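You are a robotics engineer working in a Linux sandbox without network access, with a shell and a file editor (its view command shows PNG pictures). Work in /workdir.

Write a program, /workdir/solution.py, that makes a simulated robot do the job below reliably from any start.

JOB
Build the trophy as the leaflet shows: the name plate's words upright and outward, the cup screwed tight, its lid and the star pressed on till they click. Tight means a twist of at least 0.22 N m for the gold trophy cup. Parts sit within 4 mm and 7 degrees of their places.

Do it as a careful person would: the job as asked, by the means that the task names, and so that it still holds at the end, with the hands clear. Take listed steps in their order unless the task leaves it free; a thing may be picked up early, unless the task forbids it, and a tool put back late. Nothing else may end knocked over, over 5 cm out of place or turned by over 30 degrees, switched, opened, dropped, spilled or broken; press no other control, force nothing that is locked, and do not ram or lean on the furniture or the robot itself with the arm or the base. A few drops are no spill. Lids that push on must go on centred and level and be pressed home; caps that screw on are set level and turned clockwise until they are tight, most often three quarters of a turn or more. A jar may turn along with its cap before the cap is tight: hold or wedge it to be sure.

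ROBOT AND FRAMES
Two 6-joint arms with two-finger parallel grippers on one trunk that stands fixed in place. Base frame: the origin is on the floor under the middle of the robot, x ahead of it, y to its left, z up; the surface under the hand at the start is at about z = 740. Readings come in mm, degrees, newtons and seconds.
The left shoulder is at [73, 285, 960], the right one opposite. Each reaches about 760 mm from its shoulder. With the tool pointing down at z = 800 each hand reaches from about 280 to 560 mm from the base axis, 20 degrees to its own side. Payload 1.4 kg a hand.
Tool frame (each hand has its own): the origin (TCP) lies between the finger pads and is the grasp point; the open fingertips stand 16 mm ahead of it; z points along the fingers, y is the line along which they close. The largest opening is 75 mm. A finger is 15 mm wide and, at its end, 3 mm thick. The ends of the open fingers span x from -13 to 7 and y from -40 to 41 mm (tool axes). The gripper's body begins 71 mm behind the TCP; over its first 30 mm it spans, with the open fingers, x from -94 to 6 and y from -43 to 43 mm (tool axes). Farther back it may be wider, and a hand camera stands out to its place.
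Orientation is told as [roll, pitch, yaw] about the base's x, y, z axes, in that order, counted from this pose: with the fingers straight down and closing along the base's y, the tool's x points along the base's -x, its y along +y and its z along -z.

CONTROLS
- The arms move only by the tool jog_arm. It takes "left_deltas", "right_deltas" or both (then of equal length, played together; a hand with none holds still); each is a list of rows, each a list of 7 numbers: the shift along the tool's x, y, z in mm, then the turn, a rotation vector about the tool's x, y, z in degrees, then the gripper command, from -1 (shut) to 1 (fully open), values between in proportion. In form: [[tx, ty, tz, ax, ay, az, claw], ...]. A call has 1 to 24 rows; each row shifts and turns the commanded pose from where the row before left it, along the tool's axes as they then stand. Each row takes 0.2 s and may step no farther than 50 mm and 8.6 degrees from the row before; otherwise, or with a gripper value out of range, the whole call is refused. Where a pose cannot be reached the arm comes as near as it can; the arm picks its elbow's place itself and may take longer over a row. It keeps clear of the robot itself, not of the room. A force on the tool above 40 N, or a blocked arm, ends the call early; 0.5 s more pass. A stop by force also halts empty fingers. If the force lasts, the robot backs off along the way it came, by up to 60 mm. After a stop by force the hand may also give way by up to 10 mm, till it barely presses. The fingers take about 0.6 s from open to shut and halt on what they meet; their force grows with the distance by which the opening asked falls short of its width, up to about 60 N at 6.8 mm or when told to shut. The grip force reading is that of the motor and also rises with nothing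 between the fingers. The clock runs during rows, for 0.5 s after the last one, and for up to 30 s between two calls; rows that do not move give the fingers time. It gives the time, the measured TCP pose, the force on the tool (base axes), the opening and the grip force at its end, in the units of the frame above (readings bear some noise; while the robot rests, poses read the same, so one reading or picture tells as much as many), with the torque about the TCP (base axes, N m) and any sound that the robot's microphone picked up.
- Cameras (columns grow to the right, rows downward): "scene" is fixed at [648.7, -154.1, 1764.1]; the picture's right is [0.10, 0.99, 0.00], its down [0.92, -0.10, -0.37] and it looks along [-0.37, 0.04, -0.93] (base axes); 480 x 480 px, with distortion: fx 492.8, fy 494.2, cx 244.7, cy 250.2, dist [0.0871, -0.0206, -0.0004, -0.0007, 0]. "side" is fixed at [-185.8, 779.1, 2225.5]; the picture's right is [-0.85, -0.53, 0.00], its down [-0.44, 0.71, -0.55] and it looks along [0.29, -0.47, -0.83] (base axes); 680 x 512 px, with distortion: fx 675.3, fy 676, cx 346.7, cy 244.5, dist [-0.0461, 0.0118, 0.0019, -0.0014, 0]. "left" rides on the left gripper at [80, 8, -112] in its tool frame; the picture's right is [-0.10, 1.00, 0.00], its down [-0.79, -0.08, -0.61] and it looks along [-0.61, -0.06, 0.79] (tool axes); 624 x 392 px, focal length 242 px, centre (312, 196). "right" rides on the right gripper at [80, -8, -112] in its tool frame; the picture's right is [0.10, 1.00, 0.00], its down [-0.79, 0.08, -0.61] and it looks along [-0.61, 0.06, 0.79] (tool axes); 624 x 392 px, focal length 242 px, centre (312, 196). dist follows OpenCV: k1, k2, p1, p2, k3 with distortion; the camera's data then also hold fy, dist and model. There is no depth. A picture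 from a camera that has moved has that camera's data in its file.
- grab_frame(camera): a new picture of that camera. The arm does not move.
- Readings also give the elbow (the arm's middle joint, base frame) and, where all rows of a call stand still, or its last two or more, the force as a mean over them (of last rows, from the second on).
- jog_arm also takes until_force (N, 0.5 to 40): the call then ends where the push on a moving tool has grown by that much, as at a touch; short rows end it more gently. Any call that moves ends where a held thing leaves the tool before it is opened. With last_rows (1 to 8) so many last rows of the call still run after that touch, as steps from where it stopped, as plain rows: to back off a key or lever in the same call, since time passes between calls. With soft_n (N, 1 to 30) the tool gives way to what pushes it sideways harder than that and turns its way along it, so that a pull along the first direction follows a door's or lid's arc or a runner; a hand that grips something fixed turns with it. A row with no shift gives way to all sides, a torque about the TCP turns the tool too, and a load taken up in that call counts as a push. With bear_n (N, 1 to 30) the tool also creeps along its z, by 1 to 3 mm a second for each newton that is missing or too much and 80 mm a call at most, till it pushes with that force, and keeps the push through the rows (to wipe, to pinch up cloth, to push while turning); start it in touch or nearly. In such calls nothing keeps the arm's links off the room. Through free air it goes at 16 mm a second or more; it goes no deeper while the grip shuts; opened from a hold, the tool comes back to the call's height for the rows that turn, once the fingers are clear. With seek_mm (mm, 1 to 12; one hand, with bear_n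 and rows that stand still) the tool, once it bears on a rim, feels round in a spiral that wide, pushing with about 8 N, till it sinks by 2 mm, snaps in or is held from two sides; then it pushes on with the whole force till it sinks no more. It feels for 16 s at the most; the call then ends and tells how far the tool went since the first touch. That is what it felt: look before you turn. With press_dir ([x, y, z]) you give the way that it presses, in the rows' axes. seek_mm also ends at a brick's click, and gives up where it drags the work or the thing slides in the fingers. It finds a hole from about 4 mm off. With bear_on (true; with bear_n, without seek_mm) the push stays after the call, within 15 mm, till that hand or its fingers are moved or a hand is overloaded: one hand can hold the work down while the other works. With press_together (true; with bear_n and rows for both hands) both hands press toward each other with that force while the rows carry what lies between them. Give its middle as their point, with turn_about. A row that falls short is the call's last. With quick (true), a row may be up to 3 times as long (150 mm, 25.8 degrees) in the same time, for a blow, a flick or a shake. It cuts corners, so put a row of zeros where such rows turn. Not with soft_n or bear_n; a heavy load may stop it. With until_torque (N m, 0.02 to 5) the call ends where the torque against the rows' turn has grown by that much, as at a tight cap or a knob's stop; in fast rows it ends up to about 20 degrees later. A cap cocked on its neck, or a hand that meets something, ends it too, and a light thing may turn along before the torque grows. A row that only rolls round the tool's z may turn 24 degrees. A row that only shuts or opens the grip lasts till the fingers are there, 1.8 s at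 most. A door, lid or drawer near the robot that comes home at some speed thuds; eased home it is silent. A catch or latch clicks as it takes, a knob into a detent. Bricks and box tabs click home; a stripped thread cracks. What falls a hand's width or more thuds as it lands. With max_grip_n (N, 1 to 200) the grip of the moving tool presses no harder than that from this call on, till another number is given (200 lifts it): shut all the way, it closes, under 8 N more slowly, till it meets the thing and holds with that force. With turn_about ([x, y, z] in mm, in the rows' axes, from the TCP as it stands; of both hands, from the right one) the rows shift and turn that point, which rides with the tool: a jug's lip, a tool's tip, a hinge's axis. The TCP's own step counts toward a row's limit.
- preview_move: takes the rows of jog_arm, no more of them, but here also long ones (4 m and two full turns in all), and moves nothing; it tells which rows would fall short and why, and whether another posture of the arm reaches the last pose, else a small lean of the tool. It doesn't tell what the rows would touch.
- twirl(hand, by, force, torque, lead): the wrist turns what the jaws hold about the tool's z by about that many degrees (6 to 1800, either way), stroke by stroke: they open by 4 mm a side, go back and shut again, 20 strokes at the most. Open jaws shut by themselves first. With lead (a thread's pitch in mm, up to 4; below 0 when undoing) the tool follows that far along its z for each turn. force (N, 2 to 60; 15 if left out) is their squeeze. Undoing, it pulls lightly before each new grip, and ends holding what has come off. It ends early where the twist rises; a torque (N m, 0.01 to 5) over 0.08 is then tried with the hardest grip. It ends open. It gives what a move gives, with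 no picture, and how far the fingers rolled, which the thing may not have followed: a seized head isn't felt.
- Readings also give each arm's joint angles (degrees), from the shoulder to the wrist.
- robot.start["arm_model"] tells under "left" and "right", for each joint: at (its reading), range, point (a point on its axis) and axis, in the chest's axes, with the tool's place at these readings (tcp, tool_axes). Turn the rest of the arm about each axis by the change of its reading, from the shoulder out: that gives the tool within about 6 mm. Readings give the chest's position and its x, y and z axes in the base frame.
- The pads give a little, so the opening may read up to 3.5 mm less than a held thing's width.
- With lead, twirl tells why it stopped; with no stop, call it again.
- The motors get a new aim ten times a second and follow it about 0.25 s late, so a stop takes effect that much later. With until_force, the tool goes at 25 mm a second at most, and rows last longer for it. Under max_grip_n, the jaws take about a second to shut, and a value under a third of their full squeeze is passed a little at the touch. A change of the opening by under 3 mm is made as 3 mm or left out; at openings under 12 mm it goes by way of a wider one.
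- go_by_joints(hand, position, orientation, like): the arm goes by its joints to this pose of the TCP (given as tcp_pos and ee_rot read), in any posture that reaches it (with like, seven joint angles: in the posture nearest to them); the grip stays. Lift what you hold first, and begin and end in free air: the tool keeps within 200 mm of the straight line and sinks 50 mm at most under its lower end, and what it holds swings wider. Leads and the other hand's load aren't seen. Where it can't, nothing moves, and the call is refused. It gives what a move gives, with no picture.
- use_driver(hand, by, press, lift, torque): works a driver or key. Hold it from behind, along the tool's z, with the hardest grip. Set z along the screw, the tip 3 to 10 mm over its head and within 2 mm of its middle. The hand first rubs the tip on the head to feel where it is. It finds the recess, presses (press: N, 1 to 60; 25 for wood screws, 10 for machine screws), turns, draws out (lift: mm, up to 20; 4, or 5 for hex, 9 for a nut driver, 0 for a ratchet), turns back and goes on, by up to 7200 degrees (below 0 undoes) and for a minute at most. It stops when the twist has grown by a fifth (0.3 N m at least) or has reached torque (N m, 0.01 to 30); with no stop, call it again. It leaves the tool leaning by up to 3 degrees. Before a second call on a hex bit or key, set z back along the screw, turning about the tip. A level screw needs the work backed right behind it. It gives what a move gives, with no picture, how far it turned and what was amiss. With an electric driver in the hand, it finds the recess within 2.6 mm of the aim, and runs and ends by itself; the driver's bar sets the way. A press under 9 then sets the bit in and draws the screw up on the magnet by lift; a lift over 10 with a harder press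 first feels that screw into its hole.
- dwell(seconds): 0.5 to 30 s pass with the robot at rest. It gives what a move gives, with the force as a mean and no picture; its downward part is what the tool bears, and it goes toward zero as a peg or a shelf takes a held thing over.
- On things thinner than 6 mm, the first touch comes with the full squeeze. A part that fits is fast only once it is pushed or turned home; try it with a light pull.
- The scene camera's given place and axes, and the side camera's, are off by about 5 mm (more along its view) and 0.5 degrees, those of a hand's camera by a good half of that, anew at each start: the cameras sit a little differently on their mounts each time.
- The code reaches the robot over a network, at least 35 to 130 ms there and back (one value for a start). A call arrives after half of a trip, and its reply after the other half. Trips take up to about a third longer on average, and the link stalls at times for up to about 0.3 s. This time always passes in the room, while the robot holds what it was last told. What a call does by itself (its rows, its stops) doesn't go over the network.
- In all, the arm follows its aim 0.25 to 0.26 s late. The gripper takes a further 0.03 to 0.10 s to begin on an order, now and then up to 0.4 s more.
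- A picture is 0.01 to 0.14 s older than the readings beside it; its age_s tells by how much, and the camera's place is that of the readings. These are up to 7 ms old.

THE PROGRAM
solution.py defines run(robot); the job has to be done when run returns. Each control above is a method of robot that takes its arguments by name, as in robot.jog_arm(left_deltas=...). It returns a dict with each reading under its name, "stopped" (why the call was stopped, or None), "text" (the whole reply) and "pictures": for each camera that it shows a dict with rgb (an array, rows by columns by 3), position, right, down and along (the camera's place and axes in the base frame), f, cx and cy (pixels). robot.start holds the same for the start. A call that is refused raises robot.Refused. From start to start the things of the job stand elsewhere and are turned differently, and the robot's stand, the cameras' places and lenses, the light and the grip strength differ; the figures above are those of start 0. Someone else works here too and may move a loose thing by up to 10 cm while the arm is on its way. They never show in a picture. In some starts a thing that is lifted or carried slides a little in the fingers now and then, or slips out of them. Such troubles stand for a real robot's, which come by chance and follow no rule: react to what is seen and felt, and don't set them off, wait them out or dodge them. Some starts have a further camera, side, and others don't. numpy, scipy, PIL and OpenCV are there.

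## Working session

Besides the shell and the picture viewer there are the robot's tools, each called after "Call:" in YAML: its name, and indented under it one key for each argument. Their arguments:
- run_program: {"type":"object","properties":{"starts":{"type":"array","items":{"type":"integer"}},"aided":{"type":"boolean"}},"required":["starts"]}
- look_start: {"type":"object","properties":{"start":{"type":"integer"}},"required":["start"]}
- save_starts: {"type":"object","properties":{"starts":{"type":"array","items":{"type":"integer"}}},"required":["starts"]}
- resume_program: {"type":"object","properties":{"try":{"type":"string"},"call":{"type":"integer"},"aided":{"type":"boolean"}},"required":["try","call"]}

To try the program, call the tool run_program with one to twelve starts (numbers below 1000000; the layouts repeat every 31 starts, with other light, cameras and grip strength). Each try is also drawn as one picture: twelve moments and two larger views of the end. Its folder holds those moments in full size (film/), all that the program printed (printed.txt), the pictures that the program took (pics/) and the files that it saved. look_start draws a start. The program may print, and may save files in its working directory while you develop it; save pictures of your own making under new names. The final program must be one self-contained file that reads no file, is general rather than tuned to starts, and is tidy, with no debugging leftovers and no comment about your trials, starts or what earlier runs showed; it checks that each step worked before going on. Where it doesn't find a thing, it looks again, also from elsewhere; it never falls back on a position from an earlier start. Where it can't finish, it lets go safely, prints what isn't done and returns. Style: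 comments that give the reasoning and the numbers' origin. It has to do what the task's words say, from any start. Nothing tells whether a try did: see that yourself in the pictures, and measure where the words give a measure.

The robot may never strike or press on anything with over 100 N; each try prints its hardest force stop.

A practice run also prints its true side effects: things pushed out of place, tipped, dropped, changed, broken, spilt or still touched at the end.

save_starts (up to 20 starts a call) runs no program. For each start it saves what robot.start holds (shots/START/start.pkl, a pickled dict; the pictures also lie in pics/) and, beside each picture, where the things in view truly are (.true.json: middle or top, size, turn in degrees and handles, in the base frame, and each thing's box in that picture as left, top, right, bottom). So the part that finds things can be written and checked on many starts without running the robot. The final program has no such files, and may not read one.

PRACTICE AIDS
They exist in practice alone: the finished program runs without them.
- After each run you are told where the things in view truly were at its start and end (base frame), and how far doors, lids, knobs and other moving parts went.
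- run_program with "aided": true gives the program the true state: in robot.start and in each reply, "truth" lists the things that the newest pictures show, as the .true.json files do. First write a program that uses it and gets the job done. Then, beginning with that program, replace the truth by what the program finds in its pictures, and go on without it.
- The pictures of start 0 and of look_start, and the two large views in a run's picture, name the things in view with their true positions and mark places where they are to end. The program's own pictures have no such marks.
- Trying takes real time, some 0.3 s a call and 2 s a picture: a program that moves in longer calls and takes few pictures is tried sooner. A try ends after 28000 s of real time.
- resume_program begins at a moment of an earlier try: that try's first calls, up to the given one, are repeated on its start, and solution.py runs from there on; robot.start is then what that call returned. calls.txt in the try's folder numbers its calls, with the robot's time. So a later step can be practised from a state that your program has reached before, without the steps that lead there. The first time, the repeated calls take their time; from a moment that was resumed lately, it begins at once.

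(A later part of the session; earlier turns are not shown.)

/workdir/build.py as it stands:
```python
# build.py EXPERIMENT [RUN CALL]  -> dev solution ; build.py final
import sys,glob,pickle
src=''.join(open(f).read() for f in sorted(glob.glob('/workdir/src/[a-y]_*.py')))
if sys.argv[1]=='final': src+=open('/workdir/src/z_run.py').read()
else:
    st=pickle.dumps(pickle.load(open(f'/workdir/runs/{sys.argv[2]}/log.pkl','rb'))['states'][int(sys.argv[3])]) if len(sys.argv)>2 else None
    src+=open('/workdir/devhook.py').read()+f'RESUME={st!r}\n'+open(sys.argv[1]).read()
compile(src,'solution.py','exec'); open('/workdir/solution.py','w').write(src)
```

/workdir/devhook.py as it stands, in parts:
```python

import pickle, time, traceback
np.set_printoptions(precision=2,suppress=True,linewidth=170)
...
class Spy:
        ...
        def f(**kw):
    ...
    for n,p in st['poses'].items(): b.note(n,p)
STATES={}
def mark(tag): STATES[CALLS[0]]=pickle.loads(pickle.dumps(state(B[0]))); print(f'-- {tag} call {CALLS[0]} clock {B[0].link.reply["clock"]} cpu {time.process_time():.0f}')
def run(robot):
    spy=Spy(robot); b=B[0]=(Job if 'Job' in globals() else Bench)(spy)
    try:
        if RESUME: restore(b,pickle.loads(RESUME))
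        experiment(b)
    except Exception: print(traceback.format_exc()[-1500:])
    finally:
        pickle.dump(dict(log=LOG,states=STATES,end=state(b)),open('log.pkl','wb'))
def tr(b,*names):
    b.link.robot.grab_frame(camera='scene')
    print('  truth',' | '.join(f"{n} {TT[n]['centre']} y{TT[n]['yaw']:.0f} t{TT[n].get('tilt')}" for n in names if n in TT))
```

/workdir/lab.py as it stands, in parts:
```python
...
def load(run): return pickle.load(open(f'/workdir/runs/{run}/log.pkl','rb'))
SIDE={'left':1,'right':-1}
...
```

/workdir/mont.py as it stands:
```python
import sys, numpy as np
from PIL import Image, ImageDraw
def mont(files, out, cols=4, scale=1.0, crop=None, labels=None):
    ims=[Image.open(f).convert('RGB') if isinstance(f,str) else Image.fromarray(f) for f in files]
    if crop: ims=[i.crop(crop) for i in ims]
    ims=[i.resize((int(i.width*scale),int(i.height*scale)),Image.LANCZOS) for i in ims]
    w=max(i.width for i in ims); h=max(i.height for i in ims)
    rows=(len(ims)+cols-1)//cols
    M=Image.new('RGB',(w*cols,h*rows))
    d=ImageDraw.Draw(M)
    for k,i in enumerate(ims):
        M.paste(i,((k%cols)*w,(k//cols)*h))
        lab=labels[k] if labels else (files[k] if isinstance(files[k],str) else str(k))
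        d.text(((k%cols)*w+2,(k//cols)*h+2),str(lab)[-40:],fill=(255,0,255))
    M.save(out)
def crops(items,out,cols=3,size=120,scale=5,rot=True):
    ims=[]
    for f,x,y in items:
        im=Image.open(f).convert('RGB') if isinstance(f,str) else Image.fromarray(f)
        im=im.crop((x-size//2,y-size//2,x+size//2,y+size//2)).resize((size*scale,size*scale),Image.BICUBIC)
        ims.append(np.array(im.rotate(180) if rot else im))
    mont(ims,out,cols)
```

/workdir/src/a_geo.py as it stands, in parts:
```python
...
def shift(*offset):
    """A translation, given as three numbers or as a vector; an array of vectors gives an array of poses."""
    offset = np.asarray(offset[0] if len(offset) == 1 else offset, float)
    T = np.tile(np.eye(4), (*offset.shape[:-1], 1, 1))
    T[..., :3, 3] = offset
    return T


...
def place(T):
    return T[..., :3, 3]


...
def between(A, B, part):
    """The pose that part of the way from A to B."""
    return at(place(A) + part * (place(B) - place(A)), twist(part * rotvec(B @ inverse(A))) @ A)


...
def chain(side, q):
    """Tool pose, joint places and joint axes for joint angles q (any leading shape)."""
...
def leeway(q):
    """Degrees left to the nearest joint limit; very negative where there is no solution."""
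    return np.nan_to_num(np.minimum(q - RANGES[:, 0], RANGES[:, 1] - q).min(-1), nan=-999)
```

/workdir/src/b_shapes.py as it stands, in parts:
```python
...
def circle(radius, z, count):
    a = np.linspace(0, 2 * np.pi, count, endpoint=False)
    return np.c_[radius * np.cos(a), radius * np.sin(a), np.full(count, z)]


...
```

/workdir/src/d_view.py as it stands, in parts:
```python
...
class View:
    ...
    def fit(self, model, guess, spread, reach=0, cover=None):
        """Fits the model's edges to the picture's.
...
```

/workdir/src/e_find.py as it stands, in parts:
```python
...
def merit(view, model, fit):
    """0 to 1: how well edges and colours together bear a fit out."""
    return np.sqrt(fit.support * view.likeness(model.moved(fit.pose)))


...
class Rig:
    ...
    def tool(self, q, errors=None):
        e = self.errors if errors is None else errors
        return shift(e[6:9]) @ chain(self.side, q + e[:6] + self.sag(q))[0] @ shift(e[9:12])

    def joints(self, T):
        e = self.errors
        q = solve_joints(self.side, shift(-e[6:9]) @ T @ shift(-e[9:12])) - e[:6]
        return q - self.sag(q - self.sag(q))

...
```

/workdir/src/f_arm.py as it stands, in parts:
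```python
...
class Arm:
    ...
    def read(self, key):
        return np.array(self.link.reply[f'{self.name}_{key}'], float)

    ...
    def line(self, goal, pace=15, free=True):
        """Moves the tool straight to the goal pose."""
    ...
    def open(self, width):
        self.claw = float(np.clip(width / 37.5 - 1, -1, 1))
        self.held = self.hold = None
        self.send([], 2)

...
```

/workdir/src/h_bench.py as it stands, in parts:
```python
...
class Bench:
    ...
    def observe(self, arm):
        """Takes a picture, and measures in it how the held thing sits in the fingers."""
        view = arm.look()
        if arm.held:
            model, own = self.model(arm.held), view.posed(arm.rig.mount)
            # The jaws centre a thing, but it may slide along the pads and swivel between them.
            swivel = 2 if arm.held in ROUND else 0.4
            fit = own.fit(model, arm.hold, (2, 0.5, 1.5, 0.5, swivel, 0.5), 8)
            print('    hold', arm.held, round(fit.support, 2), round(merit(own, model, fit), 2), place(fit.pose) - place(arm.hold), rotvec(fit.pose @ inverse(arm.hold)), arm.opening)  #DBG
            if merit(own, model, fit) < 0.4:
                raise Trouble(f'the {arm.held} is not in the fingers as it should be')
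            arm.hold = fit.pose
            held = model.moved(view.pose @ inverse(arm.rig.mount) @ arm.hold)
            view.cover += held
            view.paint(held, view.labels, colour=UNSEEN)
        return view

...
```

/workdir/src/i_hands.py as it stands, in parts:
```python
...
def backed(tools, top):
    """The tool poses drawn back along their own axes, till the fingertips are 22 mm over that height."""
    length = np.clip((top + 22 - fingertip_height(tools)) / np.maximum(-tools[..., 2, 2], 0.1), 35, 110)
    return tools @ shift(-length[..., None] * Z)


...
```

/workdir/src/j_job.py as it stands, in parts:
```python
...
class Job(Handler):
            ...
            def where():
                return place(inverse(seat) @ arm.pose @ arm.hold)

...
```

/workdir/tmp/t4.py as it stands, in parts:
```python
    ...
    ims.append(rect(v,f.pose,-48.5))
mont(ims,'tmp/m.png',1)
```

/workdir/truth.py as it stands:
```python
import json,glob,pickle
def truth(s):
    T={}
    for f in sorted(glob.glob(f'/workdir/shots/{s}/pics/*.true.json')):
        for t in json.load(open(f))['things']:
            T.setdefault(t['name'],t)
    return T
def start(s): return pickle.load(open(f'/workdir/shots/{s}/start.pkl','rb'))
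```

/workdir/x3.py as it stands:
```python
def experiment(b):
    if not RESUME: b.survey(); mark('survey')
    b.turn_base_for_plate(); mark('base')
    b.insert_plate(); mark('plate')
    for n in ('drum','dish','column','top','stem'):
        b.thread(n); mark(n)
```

Call:
run_program:
  starts: [3,4,8]
  aided: true

```text
start 3: the program ran to its end; ended at 240 s after 126 calls; force stops 0; side effects: tr plate is still touched; picture: runs/030_start3/film.png
truly, at the start (base frame, mm): trophy base middle [511.0, 77.0, 824.0], turned 71.0 degrees; silver name plate middle [656.0, 66.0, 763.0], turned -67.0 degrees; white marble drum middle [535.0, -41.0, 749.0], turned 146.0 degrees; gold column dish middle [569.0, -242.0, 746.0], turned -12.0 degrees; blue column middle [426.0, 220.0, 775.0], turned 158.0 degrees; silver column top middle [546.0, -432.0, 748.0], turned -72.0 degrees; gold cup stem middle [417.0, 288.0, 754.0], turned 175.0 degrees; gold trophy cup middle [409.0, -118.0, 769.0], turned 80.0 degrees; gold cup lid middle [653.0, -246.0, 755.0], turned 17.0 degrees; red star middle [501.0, 229.0, 746.0], turned -135.0 degrees
truly, at the end (base frame, mm): trophy base middle [408.0, -318.0, 824.0], turned -151.0 degrees; silver name plate middle [385.0, -277.0, 792.0], turned -150.0 degrees; white marble drum middle [535.0, -41.0, 749.0], turned 146.0 degrees; gold column dish middle [569.0, -242.0, 746.0], turned -12.0 degrees; blue column middle [426.0, 220.0, 775.0], turned 158.0 degrees; silver column top middle [546.0, -432.0, 748.0], turned -72.0 degrees; gold cup stem middle [417.0, 288.0, 754.0], turned 175.0 degrees; gold trophy cup middle [409.0, -118.0, 769.0], turned 80.0 degrees; gold cup lid middle [653.0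, -246.0, 755.0], turned 17.0 degrees; red star middle [501.0, 229.0, 746.0], turned -135.0 degrees; parts stand middle [662.0, 43.0, 747.0], turned -67.0 degrees
-- survey call 55 clock 96.6 cpu 38
  move base right 31.4 [ 420. -320.  740.] 29.999999999999996 29.999999999999993
    sight base 0.85 0.76 [-0.78  1.09 -1.74] [0.13 0.17 0.23]
    shut base 5.2 [5.56 3.59 5.85] [ 0.25 -1.74  0.34]
    hold base 0.44 0.5 [-0.23 -0.02 -0.78] [-0.39 -0.16  0.43] 5.2
    hold base 0.43 0.49 [ 2.73 -1.61  0.63] [ 0.71 -0.16  0.03] 5.2
    sight base 0.81 0.73 [-0.03  3.83 -2.42] [-0.18  0.09 -0.2 ]
  move base right 2.1 [ 420. -320.  740.] -149.99999999999997 5.000000000000008
    sight base 0.85 0.86 [-3.16 -0.67  0.03] [0.06 0.03 0.47]
    shut base 5.2 [ 2.35  0.17 -3.4 ] [ 0.14 -0.72  0.04]
    hold base 0.57 0.67 [-2.73  3.76  6.53] [-1.33  0.18 -0.33] 5.2
    hold base 0.59 0.68 [-0.14  0.    2.18] [0.2  0.14 0.11] 5.2
    sight base 0.74 0.79 [-6.67 -2.35  0.44] [ 0.04  0.22 -0.27]
-- base call 96 clock 196.0 cpu 40
    sight plate 0.77 0.79 [ 0.13 -0.43 -1.16] [-0.08 -0.03 -0.55]
    shut plate 61.1 [ 0.95 -0.67  0.43] [ 0.12  0.27 -0.12]
    hold plate 0.7 0.77 [-0.64 -0.34 -0.17] [0.   0.01 0.01] 61.1
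-- hover call 110 clock 225.5 cpu 41
    hold plate 0.71 0.77 [0.18 0.12 0.94] [-0.06 -0.06  0.12] 61.1
    sight base 0.74 0.81 [-1.37  2.07  0.9 ] [-0.02  0.17 -0.24]
    hold plate 0.67 0.66 [-0.36 -0.17  0.68] [ 0.03 -0.1  -0.13] 61.1
    sight base 0.64 0.74 [-0.3   1.16  0.33] [-0.13  0.1   0.4 ]
    before [-0.14 -3.84 22.15]
    leant [-0.81  1.68 22.56] [-0.8  3.5 -0.2]
    down [ 1.71  1.97 17.77] [-0.6  1.  -0.4]
  truth plate [386.0, -280.0, 780.0] y-150 t1 | base [408.0, -318.0, 824.0] y-151 t0
    hold plate 0.67 0.29 [ 0.17 -0.1   1.74] [ 0.01 -0.01 -0.18] 61.1
Traceback (most recent call last):
  File "solution.py", line 1622, in run
    experiment(b)
    ~~~~~~~~~~^^^
  File "solution.py", line 1633, in experiment
    b.insert_plate(); mark('plate')
    ~~~~~~~~~~~~~~^^
  File "solution.py", line 1478, in insert_plate
    seat = self.locate(arm, 'base') @ SEATS['plate']
           ~~~~~~~~~~~^^^^^^^^^^^^^
  File "solution.py", line 1251, in locate
    pose = self.sight(self.observe(arm), name)
                      ~~~~~~~~~~~~^^^^^
  File "solution.py", line 1227, in observe
    raise Trouble(f'the {arm.held} is not in the fingers as it should be')
<run_path>.Trouble: the plate is not in the fingers as it should be

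start 4: the program ran to its end; ended at 213 s after 112 calls; force stops 0; side effects: none; picture: runs/030_start4/film.png
truly, at the start (base frame, mm): trophy base middle [280.0, -112.0, 824.0], turned -68.0 degrees; silver name plate middle [452.0, 154.0, 763.0], turned -88.0 degrees; white marble drum middle [384.0, 172.0, 749.0], turned 93.0 degrees; gold column dish middle [462.0, -328.0, 746.0], turned -117.0 degrees; blue column middle [265.0, 433.0, 775.0], turned 2.0 degrees; silver column top middle [451.0, -88.0, 748.0], turned 149.0 degrees; gold cup stem middle [216.0, 178.0, 754.0], turned -50.0 degrees; gold trophy cup middle [401.0, -167.0, 769.0], turned -88.0 degrees; gold cup lid middle [330.0, 5.0, 755.0], turned 27.0 degrees; red star middle [468.0, 3.0, 746.0], turned 60.0 degrees; parts stand middle [454.0, 129.0, 747.0], turned -88.0 degrees; leaflet middle [646.0, -21.0, 873.0], turned -88.0 degrees
truly, at the end (base frame, mm): trophy base middle [367.0, 320.0, 824.0], turned 1.0 degrees; silver name plate middle [367.0, 276.0, 764.0], turned 2.0 degrees; white marble drum middle [384.0, 172.0, 749.0], turned 93.0 degrees; gold column dish middle [462.0, -328.0, 746.0], turned -117.0 degrees; blue column middle [265.0, 433.0, 775.0], turned 2.0 degrees; silver column top middle [451.0, -88.0, 748.0], turned 149.0 degrees; gold cup stem middle [216.0, 178.0, 754.0], turned -50.0 degrees; gold trophy cup middle [401.0, -167.0, 769.0], turned -88.0 degrees; gold cup lid middle [330.0, 5.0, 755.0], turned 27.0 degrees; red star middle [468.0, 3.0, 746.0], turned 60.0 degrees; parts stand middle [453.0, 130.0, 747.0], turned -88.0 degrees; leaflet middle [646.0, -21.0, 873.0], turned -88.0 degrees
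-- survey call 55 clock 100.4 cpu 40
  move base left 0.2 [360. 320. 740.] 0.0 10.000000000000002
    sight base 0.79 0.79 [ 1.57 -0.66  1.13] [-0.03  0.21 -0.03]
    shut base 5.2 [-1.32 -0.66 -1.5 ] [0.11 0.64 0.24]
    hold base 0.53 0.57 [-0.04  4.37  1.04] [-0.43  0.65  0.85] 5.2
    hold base 0.56 0.59 [ 0.23  0.22 -0.58] [0.02 0.69 0.13] 5.2
    sight base 0.81 0.79 [-0.41 -2.51 -1.7 ] [0.12 0.18 0.76]
-- base call 75 clock 163.9 cpu 41
    sight plate 0.68 0.69 [-0.09 -1.61  0.61] [ 0.03 -0.22 -0.3 ]
    shut plate 1.7 [-1.34  3.16 -2.27] [ 0.57  0.5  -0.16]
    hold plate 0.82 0.61 [-1.17  1.65  0.36] [0.85 0.01 1.36] 1.7
-- hover call 87 clock 185.7 cpu 42
    hold plate 0.93 0.56 [ 0.78 -0.    0.44] [ 0.58 -0.06  0.05] 1.7
    sight base 0.78 0.82 [-0.37 -0.26  1.48] [0.25 0.34 0.1 ]
    hold plate 0.95 0.68 [-1.03 -0.06 -0.05] [ 0.4   0.01 -0.16] 1.7
    sight base 0.71 0.74 [ 0.17 -0.2   0.89] [0.42 0.54 0.05]
    before [ 2.31 -4.07 25.95]
    leant [ 1.  -2.4 25.3] [ 2.  -1.2  5. ]
    down [ 0.67 -1.71 24.69] [ 3.5 -1.3  7.6]
  truth plate [367.0, 274.0, 782.0] y2 t2 | base [367.0, 321.0, 824.0] y1 t0
    hold plate 0.95 0.71 [-0.45  0.04  0.08] [ 0.19  0.04 -0.12] 1.7
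    sight base 0.73 0.75 [ 0.12 -0.03  1.48] [0.19 0.53 0.07]
    before [ 1.64 -4.52 24.31]
    leant [ 0.58  1.12 24.11] [ 1.9 -2.4 -0.1]
    down [ 0.24 -0.43 13.9 ] [ 1.2 -1.3  0.9]
  truth plate [367.0, 276.0, 772.0] y2 t2 | base [367.0, 320.0, 824.0] y1 t0
    home [ 0.19 -0.44  5.47] [-1.2 -0.5  5.5]
  truth plate [367.0, 276.0, 764.0] y2 t1 | base [367.0, 321.0, 824.0] y1 t0
Traceback (most recent call last):
  File "solution.py", line 1622, in run
    experiment(b)
    ~~~~~~~~~~^^^
  File "solution.py", line 1633, in experiment
    b.insert_plate(); mark('plate')
    ~~~~~~~~~~~~~~^^
  File "solution.py", line 1499, in insert_plate
    self.release(arm, self.top('base'))
    ~~~~~~~~~~~~^^^^^^^^^^^^^^^^^^^^^^^
  File "solution.py", line 1504, in release
    self.let_go(arm, top)
    ~~~~~~~~~~~^^^^^^^^^^
  File "solution.py", line 1376, in let_go
    arm.line(backed(arm.pose, top))
    ~~~~~~~~^^^^^^^^^^^^^^^^^^^^^^^
  File "solution.py", line 901, in line
    raise Trouble(f'the {self.name} arm cannot reach that far')
<run_path>.Trouble: the left arm cannot reach that far

start 8: the program ran to its end; ended at 203 s after 96 calls; force stops 0; side effects: tr plate is still touched; picture: runs/030_start8/film.png
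truly, at the start (base frame, mm): trophy base middle [316.0, -122.0, 824.0], turned 13.0 degrees; silver name plate middle [580.0, 2.0, 763.0], turned -71.0 degrees; white marble drum middle [336.0, 79.0, 749.0], turned 4.0 degrees; gold column dish middle [489.0, -349.0, 746.0], turned -119.0 degrees; blue column middle [456.0, 321.0, 775.0], turned 109.0 degrees; silver column top middle [361.0, -422.0, 748.0], turned -136.0 degrees; gold cup stem middle [448.0, -67.0, 754.0], turned 97.0 degrees; gold trophy cup middle [464.0, -247.0, 769.0], turned 40.0 degrees; gold cup lid middle [614.0, -383.0, 755.0], turned -8.0 degrees; red star middle [567.0, -265.0, 746.0], turned -158.0 degrees; parts stand middle [589.0, -21.0, 747.0], turned -71.0 degrees
truly, at the end (base frame, mm): trophy base middle [310.0, -156.0, 824.0], turned -150.0 degrees; silver name plate middle [285.0, -113.0, 792.0], turned -149.0 degrees; white marble drum middle [336.0, 79.0, 749.0], turned 4.0 degrees; gold column dish middle [489.0, -349.0, 746.0], turned -119.0 degrees; blue column middle [456.0, 321.0, 775.0], turned 109.0 degrees; silver column top middle [361.0, -422.0, 748.0], turned -136.0 degrees; gold cup stem middle [448.0, -67.0, 754.0], turned 97.0 degrees; gold trophy cup middle [464.0, -247.0, 769.0], turned 40.0 degrees; gold cup lid middle [614.0, -383.0, 755.0], turned -8.0 degrees; red star middle [567.0, -265.0, 746.0], turned -158.0 degrees; parts stand middle [576.0, -18.0, 747.0], turned -71.0 degrees
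-- survey call 55 clock 102.8 cpu 38
  move base right 1.6 [ 300. -160.  740.] -149.99999999999997 5.00000000000001
    sight base 0.73 0.77 [ 2.86  4.7  -0.13] [-0.08  0.08  0.57]
    shut base 5.0 [-1.78 -0.71 -0.5 ] [-0.55  0.43 -0.12]
    hold base 0.53 0.62 [ 0.87 -4.44  2.1 ] [1.28 0.21 0.4 ] 5.0
    hold base 0.5 0.61 [-0.25 -0.61  0.21] [ 0.02 -0.25  0.84] 5.0
    sight base 0.79 0.82 [0.05 1.82 0.39] [-0.12  0.04  0.36]
-- base call 77 clock 171.4 cpu 40
    sight plate 0.84 0.81 [-2.07 -3.03 -3.36] [-0.06  0.03 -0.53]
    shut plate 61.4 [-4.    3.28 -2.24] [ 0.67  1.08 -0.06]
    hold plate 0.74 0.71 [-0.75 -0.73  0.42] [-0.05  0.05  0.09] 61.4
-- hover call 91 clock 199.7 cpu 40
    hold plate 0.82 0.41 [-0.88 -0.1   0.92] [-0.22 -0.22  0.2 ] 61.4
    sight base 0.73 0.78 [0.71 2.45 0.24] [-0.07  0.22  0.81]
    hold plate 0.82 0.26 [-0.07  0.12  0.43] [-0.04 -0.26 -0.03] 61.4
Traceback (most recent call last):
  File "solution.py", line 1622, in run
    experiment(b)
    ~~~~~~~~~~^^^
  File "solution.py", line 1633, in experiment
    b.insert_plate(); mark('plate')
    ~~~~~~~~~~~~~~^^
  File "solution.py", line 1478, in insert_plate
    seat = self.locate(arm, 'base') @ SEATS['plate']
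           ~~~~~~~~~~~^^^^^^^^^^^^^
  File "solution.py", line 1251, in locate
    pose = self.sight(self.observe(arm), name)
                      ~~~~~~~~~~~~^^^^^
  File "solution.py", line 1227, in observe
    raise Trouble(f'the {arm.held} is not in the fingers as it should be')
<run_path>.Trouble: the plate is not in the fingers as it should be
```

```bash
cd /workdir && python - <<'E'
def sub(f,a,b,n=1):
    s=open(f).read(); assert a in s,(f,a); open(f,'w').write(s.replace(a,b,n))
sub('devhook.py',"STATES={}\n","""STATES={}
MOVES=[]
_follow=Arm.follow
def _traced(a,path,free=True,rest=1):
    q0,b0=a.q,a.bias.copy()
    try: _follow(a,path,free,rest)
    finally: MOVES.append(dict(call=CALLS[0],arm=a.name,q0=q0,path=np.array(path),free=free,bias=b0,cmd=a.command.copy(),trim=a.trim.copy(),q=a.q,motors=a.motors,err=place(a.pose)-place(a.rig.tool(np.array(path[-1]))),F=a.force,held=a.held,who=traceback.extract_stack()[-2].name))
Arm.follow=_traced
_print=print; DBG=open('dbg.txt','w')
def print(*a,**k):
    _print(f'[{CALLS[0]}]',*a,file=DBG,flush=True)
    if not str(a[0]).startswith((' ','--')): _print(*a,**k)
""")
sub('devhook.py',"dict(log=LOG,","dict(log=LOG,moves=MOVES,")
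sub('devhook.py',"print(traceback.format_exc()[-1500:])","print(' '+traceback.format_exc()); print('>'.join(f.name for f in traceback.extract_tb(sys.exc_info()[2])[1:]),repr(sys.exc_info()[1]))")
sub('devhook.py',"import pickle, time,","import sys, pickle, time,")
sub('src/h_bench.py',"if merit(own, model, fit) < 0.4:","if fit.support < 0.35:")
sub('src/i_hands.py',"""        arm.line(backed(arm.pose, top))
""","""        away = np.array([between(arm.pose, backed(arm.pose, top), part) for part in np.linspace(0.2, 1, 9)])
        arm.line(away[max(np.cumprod(leeway(arm.rig.joints(away)) > 1).sum() - 1, 0)])
""")
E
python build.py x3.py; cat runs/030_start8/calls.txt | sed -n '78,92p' | cut -c1-200
```

```text
78 175.3 s jog_arm
79 176.3 s jog_arm
80 181.8 s jog_arm
81 182.6 s jog_arm
82 182.7 s grab_frame
83 184.2 s jog_arm
84 185.6 s jog_arm
85 186.7 s jog_arm
86 188.1 s jog_arm
87 190.1 s jog_arm
88 191.7 s jog_arm
89 191.8 s grab_frame
90 197.3 s jog_arm
91 199.7 s jog_arm
92 199.8 s grab_frame
```

Call:
run_program:
  starts: [3,4,8]
  aided: true

```text
start 3: the program ran to its end; ended at 300 s after 181 calls; force stops 0; side effects: tr plate is still touched; picture: runs/031_start3/film.png
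truly, at the start (base frame, mm): trophy base middle [511.0, 77.0, 824.0], turned 71.0 degrees; silver name plate middle [656.0, 66.0, 763.0], turned -67.0 degrees; white marble drum middle [535.0, -41.0, 749.0], turned 146.0 degrees; gold column dish middle [569.0, -242.0, 746.0], turned -12.0 degrees; blue column middle [426.0, 220.0, 775.0], turned 158.0 degrees; silver column top middle [546.0, -432.0, 748.0], turned -72.0 degrees; gold cup stem middle [417.0, 288.0, 754.0], turned 175.0 degrees; gold trophy cup middle [409.0, -118.0, 769.0], turned 80.0 degrees; gold cup lid middle [653.0, -246.0, 755.0], turned 17.0 degrees; red star middle [501.0, 229.0, 746.0], turned -135.0 degrees
truly, at the end (base frame, mm): trophy base middle [409.0, -315.0, 824.0], turned -151.0 degrees; silver name plate middle [382.0, -266.0, 792.0], turned -150.0 degrees; white marble drum middle [535.0, -41.0, 749.0], turned 146.0 degrees; gold column dish middle [569.0, -242.0, 746.0], turned -12.0 degrees; blue column middle [426.0, 220.0, 775.0], turned 158.0 degrees; silver column top middle [546.0, -432.0, 748.0], turned -72.0 degrees; gold cup stem middle [417.0, 288.0, 754.0], turned 175.0 degrees; gold trophy cup middle [409.0, -118.0, 769.0], turned 80.0 degrees; gold cup lid middle [653.0, -246.0, 755.0], turned 17.0 degrees; red star middle [501.0, 229.0, 746.0], turned -135.0 degrees; parts stand middle [655.0, 43.0, 747.0], turned -67.0 degrees
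experiment>insert_plate Trouble('the plate does not go into its holder')

start 4: the program ran to its end; ended at 189 s after 89 calls; force stops 0; side effects: tr plate is still touched; picture: runs/031_start4/film.png
truly, at the start (base frame, mm): trophy base middle [280.0, -112.0, 824.0], turned -68.0 degrees; silver name plate middle [452.0, 154.0, 763.0], turned -88.0 degrees; white marble drum middle [384.0, 172.0, 749.0], turned 93.0 degrees; gold column dish middle [462.0, -328.0, 746.0], turned -117.0 degrees; blue column middle [265.0, 433.0, 775.0], turned 2.0 degrees; silver column top middle [451.0, -88.0, 748.0], turned 149.0 degrees; gold cup stem middle [216.0, 178.0, 754.0], turned -50.0 degrees; gold trophy cup middle [401.0, -167.0, 769.0], turned -88.0 degrees; gold cup lid middle [330.0, 5.0, 755.0], turned 27.0 degrees; red star middle [468.0, 3.0, 746.0], turned 60.0 degrees; parts stand middle [454.0, 129.0, 747.0], turned -88.0 degrees; leaflet middle [646.0, -21.0, 873.0], turned -88.0 degrees
truly, at the end (base frame, mm): trophy base middle [288.0, 340.0, 824.0], turned -1.0 degrees; silver name plate middle [369.0, 279.0, 807.0], turned 1.0 degrees; white marble drum middle [384.0, 172.0, 749.0], turned 93.0 degrees; gold column dish middle [462.0, -328.0, 746.0], turned -117.0 degrees; blue column middle [265.0, 433.0, 775.0], turned 2.0 degrees; silver column top middle [451.0, -88.0, 748.0], turned 149.0 degrees; gold cup stem middle [216.0, 178.0, 754.0], turned -50.0 degrees; gold trophy cup middle [401.0, -167.0, 769.0], turned -88.0 degrees; gold cup lid middle [330.0, 5.0, 755.0], turned 27.0 degrees; red star middle [468.0, 3.0, 746.0], turned 60.0 degrees; parts stand middle [453.0, 129.0, 747.0], turned -88.0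 degrees; leaflet middle [646.0, -21.0, 873.0], turned -88.0 degrees; stock carton middle [710.0, 570.0, 785.0], turned -97.0 degrees
experiment>insert_plate>locate Trouble('the base is not where it was')

start 8: the program ran to its end; ended at 267 s after 151 calls; force stops 0; side effects: tr plate is still touched; picture: runs/031_start8/film.png
truly, at the start (base frame, mm): trophy base middle [316.0, -122.0, 824.0], turned 13.0 degrees; silver name plate middle [580.0, 2.0, 763.0], turned -71.0 degrees; white marble drum middle [336.0, 79.0, 749.0], turned 4.0 degrees; gold column dish middle [489.0, -349.0, 746.0], turned -119.0 degrees; blue column middle [456.0, 321.0, 775.0], turned 109.0 degrees; silver column top middle [361.0, -422.0, 748.0], turned -136.0 degrees; gold cup stem middle [448.0, -67.0, 754.0], turned 97.0 degrees; gold trophy cup middle [464.0, -247.0, 769.0], turned 40.0 degrees; gold cup lid middle [614.0, -383.0, 755.0], turned -8.0 degrees; red star middle [567.0, -265.0, 746.0], turned -158.0 degrees; parts stand middle [589.0, -21.0, 747.0], turned -71.0 degrees
truly, at the end (base frame, mm): trophy base middle [311.0, -155.0, 824.0], turned -150.0 degrees; silver name plate middle [289.0, -117.0, 798.0], turned -149.0 degrees; white marble drum middle [336.0, 79.0, 749.0], turned 4.0 degrees; gold column dish middle [489.0, -349.0, 746.0], turned -119.0 degrees; blue column middle [456.0, 321.0, 775.0], turned 109.0 degrees; silver column top middle [361.0, -422.0, 748.0], turned -136.0 degrees; gold cup stem middle [448.0, -67.0, 754.0], turned 97.0 degrees; gold trophy cup middle [464.0, -247.0, 769.0], turned 40.0 degrees; gold cup lid middle [614.0, -383.0, 755.0], turned -8.0 degrees; red star middle [567.0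, -265.0, 746.0], turned -158.0 degrees; parts stand middle [569.0, -28.0, 747.0], turned -75.0 degrees
experiment>insert_plate Trouble('the plate does not go into its holder')
```

```bash
cd /workdir && grep -v -e hold runs/031_start3/dbg.txt | sed -n '9,40p' | cut -c1-150; echo; grep -v -e hold runs/031_start8/dbg.txt | sed -n '6,30p' | cut -c1-150; cat > tmp/mv.py <<'E'
exec(open('/workdir/lab.py').read())
D=load(sys.argv[1])
for m in D['moves']:
    if int(sys.argv[2])<=m['call']<=int(sys.argv[3]): print(m['call'],m['who'][:5],int(m['free']),len(m['path']),'d',(m['path'][-1]-m['q0']).round(1),'e',(m['q']-m['path'][-1]).round(2),'b',m['bias'].round(1),m['err'].round(1))
E
export OMP_NUM_THREADS=1; python tmp/mv.py 031_start8 78 105
```

```text
[97]     sight base 0.78 0.8 [-5.68  1.54  1.19] [ 0.03  0.19 -0.95]
[97] -- base call 97 clock 195.6 cpu 39
[102]     sight plate 0.79 0.8 [ 0.2  -0.97 -1.13] [-0.12 -0.06 -0.53]
[107]     shut plate 61.1 [0.14 1.44 0.1 ] [0.39 0.22 0.04]
[111] -- hover call 111 clock 225.0 cpu 39
[112]     sight base 0.75 0.81 [-1.65  1.22  1.38] [-0.07  0.27 -0.12]
[117]     sight base 0.67 0.76 [0.6  1.18 0.81] [-0.09  0.14  0.39]
[120]     before [ 0.14 -5.12 21.67]
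[121]     leant [-0.88 -0.45 20.56] [-1.5  1.5 -0.1]
[122]     down [-0.04  1.83 17.79] [-1.1  2.4  1.3]
[123]   truth plate [388.0, -276.0, 780.0] y-150 t1 | base [409.0, -315.0, 824.0] y-151 t0
[128]     sight base 0.65 0.75 [0.2  0.13 1.44] [-0.15  0.13  0.03]
[131]     before [ 0.01 -4.05 23.36]
[132]     leant [ 0.14  6.1  33.36] [-0.7  0.5 -0.4]
[133]     down [ 0.75  9.96 26.06] [-2.2  2.6  0.9]
[134]   truth plate [390.0, -281.0, 789.0] y-150 t13 | base [409.0, -315.0, 824.0] y-151 t0
[139]     sight base 0.56 0.69 [ 0.07 -0.47  2.01] [-0.05  0.14 -0.46]
[142]     before [ 1.46 -4.36 22.1 ]
[143]     leant [ 2.4   5.29 32.22] [-1.5  1.1  0.2]
[144]     down [ 2.52  8.57 24.64] [-1.9  2.7  0.4]
[145]   truth plate [387.0, -281.0, 789.0] y-151 t13 | base [409.0, -315.0, 824.0] y-151 t0
[150]     sight base 0.6 0.71 [-0.41 -0.19  2.54] [-0.01  0.09 -0.3 ]
[153]     before [-0.96 -5.5  21.63]
[154]     leant [-1.29  7.13 35.08] [-1.2  1.9 -0.3]
[155]     down [-1.77 11.82 27.98] [-1.7  1.7  0.6]
[156]   truth plate [391.0, -281.0, 793.0] y-151 t14 | base [409.0, -315.0, 824.0] y-151 t0
[161]     sight base 0.64 0.74 [-0.43  0.27  1.34] [-0.11  0.14  0.8 ]
[164]     before [ 1.64 -5.15 22.83]
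[165]     leant [ 3.03  5.54 35.29] [0.4 0.2 0. ]
[166]     down [ 3.29  9.29 27.04] [0.  1.8 0.5]
[167]   truth plate [384.0, -281.0, 790.0] y-151 t13 | base [409.0, -315.0, 824.0] y-151 t0
[172]     sight base 0.58 0.69 [0.77 0.27 1.61] [-0.11  0.07  0.37]

[77] -- base call 77 clock 171.6 cpu 37
[82]     sight plate 0.87 0.83 [-2.1  -2.92 -2.53] [-0.09  0.01 -0.74]
[87]     shut plate 61.4 [ 1.35 -0.22 -3.64] [ 0.04 -0.27 -0.33]
[91] -- hover call 91 clock 200.8 cpu 37
[92]     sight base 0.71 0.77 [0.66 0.96 0.58] [-0.06  0.2   0.68]
[96]     sight base 0.73 0.78 [0.69 0.87 0.82] [-0.06  0.16  0.18]
[99]     before [-0.34 -4.73 20.73]
[100]     leant [ 0.02  0.56 22.15] [-0.1  2.5 -1.3]
[101]     down [ 0.33  0.9  18.92] [-0.6  3.2  1.3]
[102]   truth plate [289.0, -117.0, 782.0] y-149 t1 | base [311.0, -155.0, 824.0] y-150 t0
[106]     sight base 0.66 0.74 [ 0.35 -0.68  1.44] [-0.05  0.1  -0.12]
[108]     before [ 0.13 -3.79 22.54]
[109]     leant [ 0.46 -0.55 22.16] [-1.   2.8 -0.4]
[110]     down [ 0.42  0.43 18.68] [-1.7  2.9  1.6]
[111]   truth plate [288.0, -118.0, 783.0] y-149 t1 | base [311.0, -155.0, 824.0] y-150 t0
[114]     sight base 0.74 0.78 [0.5  0.65 1.41] [-0.04  0.15  0.13]
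[117]     before [ 0.76 -3.82 22.63]
[118]     leant [ 0.36  0.14 21.22] [-0.8  1.8  0.4]
[119]     down [ 0.46 -0.17 18.34] [-0.1  3.7  0.9]
[120]   truth plate [290.0, -117.0, 782.0] y-149 t1 | base [311.0, -155.0, 824.0] y-150 t0
[124]     sight base 0.68 0.75 [-0.79 -0.31  1.42] [-0.08  0.12  0.1 ]
[126]     before [-0.89 -4.49 22.94]
[127]     leant [-1.43 -0.48 21.59] [-0.9  0.1  0.6]
[128]     down [-1.5  -0.02 18.35] [-1.6  2.3  4.2]
[129]   truth plate [290.0, -117.0, 782.0] y-149 t3 | base [311.0, -155.0, 824.0] y-150 t0
78 swing 1 15 d [-40.2 -14.6 -15.1   4.6   4.8 -63.8] e [ 0.04  0.45 -0.48 -0.01  0.38  0.15] b [ 0.1 -0.1  0.2 -0.4  0.4  0.2] [ 1.7 -1.6  0.5]
81 swing 1 24 d [ 60.9  69.8 -37.8 -33.9  32.1  51.3] e [ 0.11  0.54 -1.37  0.06 -0.16 -0.08] b [ 0.   0.1 -0.1  0.2  0.  -0.1] [ 3.  -4.4  2.1]
83 nudge 1 3 d [ 0.   0.   0.   1.6 -1.1  0. ] e [0.05 0.   0.31 0.16 0.05 0.  ] b [-0.  -0.2  1.1  0.2  0.1 -0.1] [-1.8  1.1 -1.8]
84 line 1 3 d [-1.6  3.6 -1.  -5.2  0.2 -2.3] e [-0.06 -0.68  0.62 -0.31  0.1   0.1 ] b [-0.  -0.2  1.1  0.1  0.  -0.1] [0.5 0.7 3.6]
85 nudge 1 2 d [ 0.   0.   0.8 -1.1 -0.4 -0.8] e [-0.    0.68  0.22  0.7   0.1   0.2 ] b [ 0.   0.3  0.6  0.3  0.  -0.1] [-4.4  3.6 -8.4]
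86 line 0 3 d [-0.7  2.4 -3.7 -0.  -0.1 -0.4] e [ 0.01 -0.    0.93 -1.46  0.09 -0.28] b [ 0.   0.3  0.6 -0.3 -0.  -0.1] [ 0.8 -0.2 -3.2]
88 line 1 4 d [ 0.  -1.6 -1.5  3.1  0.   0. ] e [-0.07  1.25  0.19 -0.09 -0.17 -0.13] b [ 0.   0.3  0.6 -0.3 -0.  -0.1] [ -3.2   2.8 -13.2]
91 swing 1 33 d [ 26.7 -38.5  63.  -40.4 -30.3 -45.4] e [ 0.29 -0.56  0.73  0.08 -0.19 -0.47] b [ 0.  -0.8  0.5 -0.2 -0.  -0.1] [-3.9  2.2  0.1]
93 line 1 2 d [-0.3  1.7  1.7 -3.4  0.4  1.2] e [-0.06 -0.3   0.16 -0.05  0.17  0.08] b [-0.1 -0.5 -0.1 -0.3  0.   0.1] [0.7 0.5 1.5]
94 nudge 1 1 d [0.  0.2 0.  0.  0.  0.7] e [ 0.   -0.17  0.08 -0.43  0.25  0.21] b [-0.1 -0.4 -0.1 -0.2 -0.   0.1] [ 1.1 -1.   1.7]
95 nudge 1 1 d [ 0.   0.3  0.   0.  -0.7 -1.3] e [-0.13 -0.25  0.42 -0.34 -0.18  0.16] b [-0.1 -0.4 -0.1 -0.2 -0.   0.1] [-0.1  1.   0.3]
97 nudge 1 3 d [ 0.   1.2  0.  -1.3  0.  -0.6] e [-0.02 -0.24 -0.02 -0.28  0.    0.07] b [-0.1 -0.4 -0.1 -0.2  0.   0. ] [ 0.9 -1.6  2.5]
98 nudge 1 2 d [ 0.   0.   1.  -1.1  0.   0. ] e [ 0.    0.1   0.49 -0.6   0.    0.  ] b [-0.1 -0.3 -0.1 -0.2  0.   0. ] [-0.6  1.2 -2. ]
99 nudge 1 1 d [ 0.  -0.3  0.   0.   0.   0. ] e [-0.07  0.27  0.06 -0.21 -0.09 -0.13] b [-0.1 -0.3 -0.4  0.3  0.   0. ] [ 0.2  0.5 -1.9]
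100 line 0 4 d [ 0.2  0.7 -1.3 -0.   0.6  0.7] e [-0.05 -0.07 -0.2   0.84 -0.23 -0.17] b [-0.1 -0.3 -0.4  0.3  0.   0. ] [-0.8  1.3 -0.3]
101 line 0 4 d [ 0.   1.4 -0.4 -0.5  0.2  0.2] e [ 0.05 -0.67 -0.06  0.7  -0.02 -0.12] b [-0.1 -0.3 -0.4  0.3  0.   0. ] [-0.5  0.1  3.9]
103 nudge 1 4 d [ 0.  -2.2  0.   3.   0.   0. ] e [ 0.    0.22 -0.36  0.15  0.    0.01] b [-0.1 -0.3 -0.4  0.3  0.   0. ] [ 0.6 -1.1 -0.1]
104 nudge 1 1 d [0.  0.  0.  0.2 0.  0. ] e [ 0.   -0.09 -0.23  0.82  0.    0.  ] b [-0.1 -0.4 -0.4  0.2  0.   0. ] [-0.6  1.1  0.3]
105 nudge 1 1 d [ 0.   0.   0.  -0.3  0.   0. ] e [ 0.    0.    0.01 -0.06  0.    0.08] b [-0.1 -0.4 -0.4 -0.4  0.   0. ] [ 0.  -0.2  0.1]
```

```bash
cd /workdir && export OMP_NUM_THREADS=1; sed -i "s/'d',(m/'q',m['q'][1:4].round(),'d',(m/" tmp/mv.py; python tmp/mv.py 031_start3 117 135; python tmp/mv.py 031_start8 81 88 | cut -c1-40; grep hold runs/031_start3/dbg.txt | sed -n '5,12p'
```

```text
118 nudge 1 4 q [61. 68. -3.] d [ 0.   0.   2.5 -2.7  0.  -0.3] e [0.   0.03 0.01 0.14 0.   0.1 ] b [ 0.  -0.1  0.2 -0.1  0.1 -0.1] [-0.4  0.4 -0.8]
119 nudge 1 1 q [61. 68. -3.] d [ 0.   0.   0.  -0.2  0.   0. ] e [ 0.    0.    0.04  0.22  0.   -0.  ] b [ 0.  -0.1  0.2 -0.1  0.1 -0.1] [-0.4  0.7 -1. ]
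120 nudge 1 1 q [61. 68. -3.] d [ 0.   0.   0.  -0.3  0.   0. ] e [ 0.    0.04 -0.15  0.48  0.    0.  ] b [ 0.  -0.1  0.2 -0.1  0.1 -0.1] [-0.4  0.7 -0.9]
121 line 0 4 q [62. 67. -3.] d [ 0.3  1.  -1.2 -1.1  0.9 -0. ] e [ 0.06 -0.09  0.06  0.8   0.43 -0.09] b [ 0.  -0.1  0.2 -0.1  0.1 -0.1] [-0.6  2.4 -1.8]
122 line 0 3 q [63. 66. -4.] d [-0.1  0.9 -0.7  0.  -0.4  0.1] e [ 0.1  -0.23  0.18 -0.49  0.23 -0.34] b [ 0.  -0.1  0.2 -0.1  0.1 -0.1] [ 0.4 -1.2  2.7]
124 line 1 1 q [61. 67. -2.] d [-0.1 -2.1  0.1  3.5 -0.2  0.3] e [-0.06  0.9   0.48 -1.39 -0.08 -0.19] b [ 0.  -0.1  0.2 -0.1  0.1 -0.1] [ 0.3  0.6 -9.1]
125 nudge 1 4 q [61. 64.  3.] d [ 0.   0.  -3.2  4.6  0.   0.4] e [-0.04 -0.44  0.62  0.3   0.   -0.09] b [ 0.  -0.8 -0.1  1.1  0.1 -0.1] [-0.9  2.6 -0.3]
126 nudge 1 2 q [61. 64.  3.] d [ 0.   0.   0.6 -1.6  0.   0.4] e [ 0.   -0.01 -0.57  1.36  0.   -0.03] b [ 0.  -0.8 -0.5  1.   0.1 -0.1] [-0.7  1.3  0.1]
127 nudge 1 1 q [61. 64.  1.] d [ 0.   0.   0.6 -1.4  0.   0. ] e [-0.01 -0.   -0.3  -0.3  -0.02  0.13] b [ 0.  -0.8 -0.5 -0.2  0.1 -0.1] [ 1.1 -2.   3. ]
129 line 1 1 q [59. 72. -7.] d [ 0.1 -1.9  7.7 -7.9  0.1 -0.6] e [-0.22  0.19 -0.51  0.13  0.25 -0.16] b [ 0.  -0.8 -0.4 -0.1  0.1 -0.1] [3.8 0.3 1.1]
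130 nudge 1 2 q [59. 72. -6.] d [ 0.   0.   0.   0.4 -1.   0. ] e [ 0.   -0.32  0.68 -0.19 -0.16 -0.03] b [ 0.  -0.8 -0.1 -0.1  0.1 -0. ] [-1.4  1.5 -0.7]
131 nudge 1 1 q [59. 72. -7.] d [ 0.   0.   0.  -0.4  0.  -0.3] e [ 0.    0.01 -0.12  0.07  0.   -0.05] b [ 0.  -0.8 -0.1 -0.1  0.1 -0. ] [ 0.2 -0.3  0.5]
132 line 0 4 q [60. 69. -5.] d [ 0.2  1.6 -3.1  1.5  0.9  0.5] e [ 0.03 -0.83 -0.3   0.2   0.01 -0.09] b [ 0.  -0.8 -0.1 -0.1  0.1 -0. ] [ 1.3 -2.6 10.6]
133 line 0 9 q [62. 65. -3.] d [-0.   3.2 -3.5  2.2  0.   0.1] e [ 0.21 -0.98 -0.04  0.09  0.53  0.1 ] b [ 0.  -0.8 -0.1 -0.1  0.1 -0. ] [ 0.4 -2.6 10.8]
135 line 1 1 q [59. 69. -1.] d [-0.2 -2.9  3.6  1.3 -0.5 -0.1] e [ 0.07  0.16  0.4   0.04  0.07 -0.04] b [ 0.  -0.8 -0.1 -0.1  0.1 -0. ] [-1.7  1.9 -4.6]
81 swing 1 24 q [59. 55. 37.] d [ 60.9  
83 nudge 1 3 q [59. 56. 38.] d [ 0.   0.
84 line 1 3 q [62. 55. 33.] d [-1.6  3.6
85 nudge 1 2 q [62. 56. 33.] d [ 0.   0.
86 line 0 3 q [65. 54. 31.] d [-0.7  2.4
88 line 1 4 q [65. 52. 34.] d [ 0.  -1.6
[109]     hold plate 0.78 0.82 [-3.52  0.28  3.45] [-0.07 -0.09 -0.18] 61.1
[112]     hold plate 0.74 0.78 [ 2.11 -0.52 -3.26] [-0.03  0.01  0.26] 61.1
[117]     hold plate 0.76 0.72 [-0.31 -0.02  0.16] [ 0.04 -0.08 -0.04] 61.1
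[128]     hold plate 0.57 0.27 [-3.26  0.15  4.68] [ 0.04 -0.15  0.01] 61.1
[139]     hold plate 0.65 0.28 [-0.65  0.45  1.19] [-0.04 -0.05  0.03] 61.1
[150]     hold plate 0.61 0.29 [-0.01  0.12  0.24] [-0.   -0.03  0.12] 61.1
[161]     hold plate 0.59 0.26 [-0.48  0.07  0.75] [ 0.02 -0.03 -0.04] 61.1
[172]     hold plate 0.6 0.33 [ 0.43  0.02 -0.48] [-0.03 -0.    0.03] 61.1
```

```bash
cd /workdir && export OMP_NUM_THREADS=1; cat > tmp/fr.py <<'E'
exec(open('/workdir/lab.py').read())
def gtorque(side,q):
    tool,places,axes=chain(side,q)
    pts=[(places[1]+places[2])/2,(places[2]+places[3])/2,places[3],place(tool@shift(-44,0,-90))]; w=[12,10,6,10]; first=[1,2,2,5]
    return np.array([sum(wk*np.cross(axes[j],p-places[j])@-Z for p,wk,f in zip(pts,w,first) if j<=f) for j in range(6)])/1000
rows=[]
for run in sys.argv[1:]:
    D=load(run)
    for m in D['moves']:
        if not m['free'] or m['held']=='base' or m['trim'].any(): continue
        side=SIDE[m['arm']]; path=np.vstack([m['q0'],m['path']]); tq=gtorque(side,m['q'])
        last=path[0]; way=np.zeros(6)
        for q in path[1:]:
            mv=abs(q-last)>.1; way=np.where(mv,np.sign(q-last),way); last=np.where(mv,q,last)
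        for j in range(6):
            d=m['q'][j]-m['q0'][j]
            if way[j] and abs(d)>.2: rows.append((run,side,j,way[j],tq[j],m['cmd'][j]-m['motors'][j],abs(d),len(m['path']),m['who']))
pickle.dump(rows,open('tmp/fr.pkl','wb'))
im=np.full((900,1500,3),255,np.uint8); cols=[(255,0,0),(0,150,0),(0,0,255),(200,120,0),(150,0,200),(0,160,160)]
for j in range(6):
    R=[r for r in rows if r[2]==j]; mx=max(max(abs(r[4]) for r in R),.01); ox,oy=500*(j%3),450*(j//3)
    for y in (-2,-1,0,1,2): cv2.line(im,(ox,oy+225-y*100),(ox+490,oy+225-y*100),(200,200,200))
    cv2.line(im,(ox+150,oy),(ox+150,oy+450),(200,200,200)); cv2.putText(im,f'j{j+1} max {mx:.1f}',(ox+5,oy+20),0,.6,(0,0,0))
    for r in R:
        c=cols[(sys.argv[1:].index(r[0])*2+(r[1]>0))%6]; x=r[4]/mx*(330 if j in(1,2,3) else 140) if j else np.log(r[6])*40
        cv2.circle(im,(int(ox+150+x),int(oy+225-r[5]*100)),3 if r[6]>2 else 2,c,-1 if r[3]>0 else 1)
cv2.imwrite('tmp/m.png',im[...,::-1])
E
python tmp/fr.py 031_start3 031_start4 031_start8
```

```text
(no output)
```

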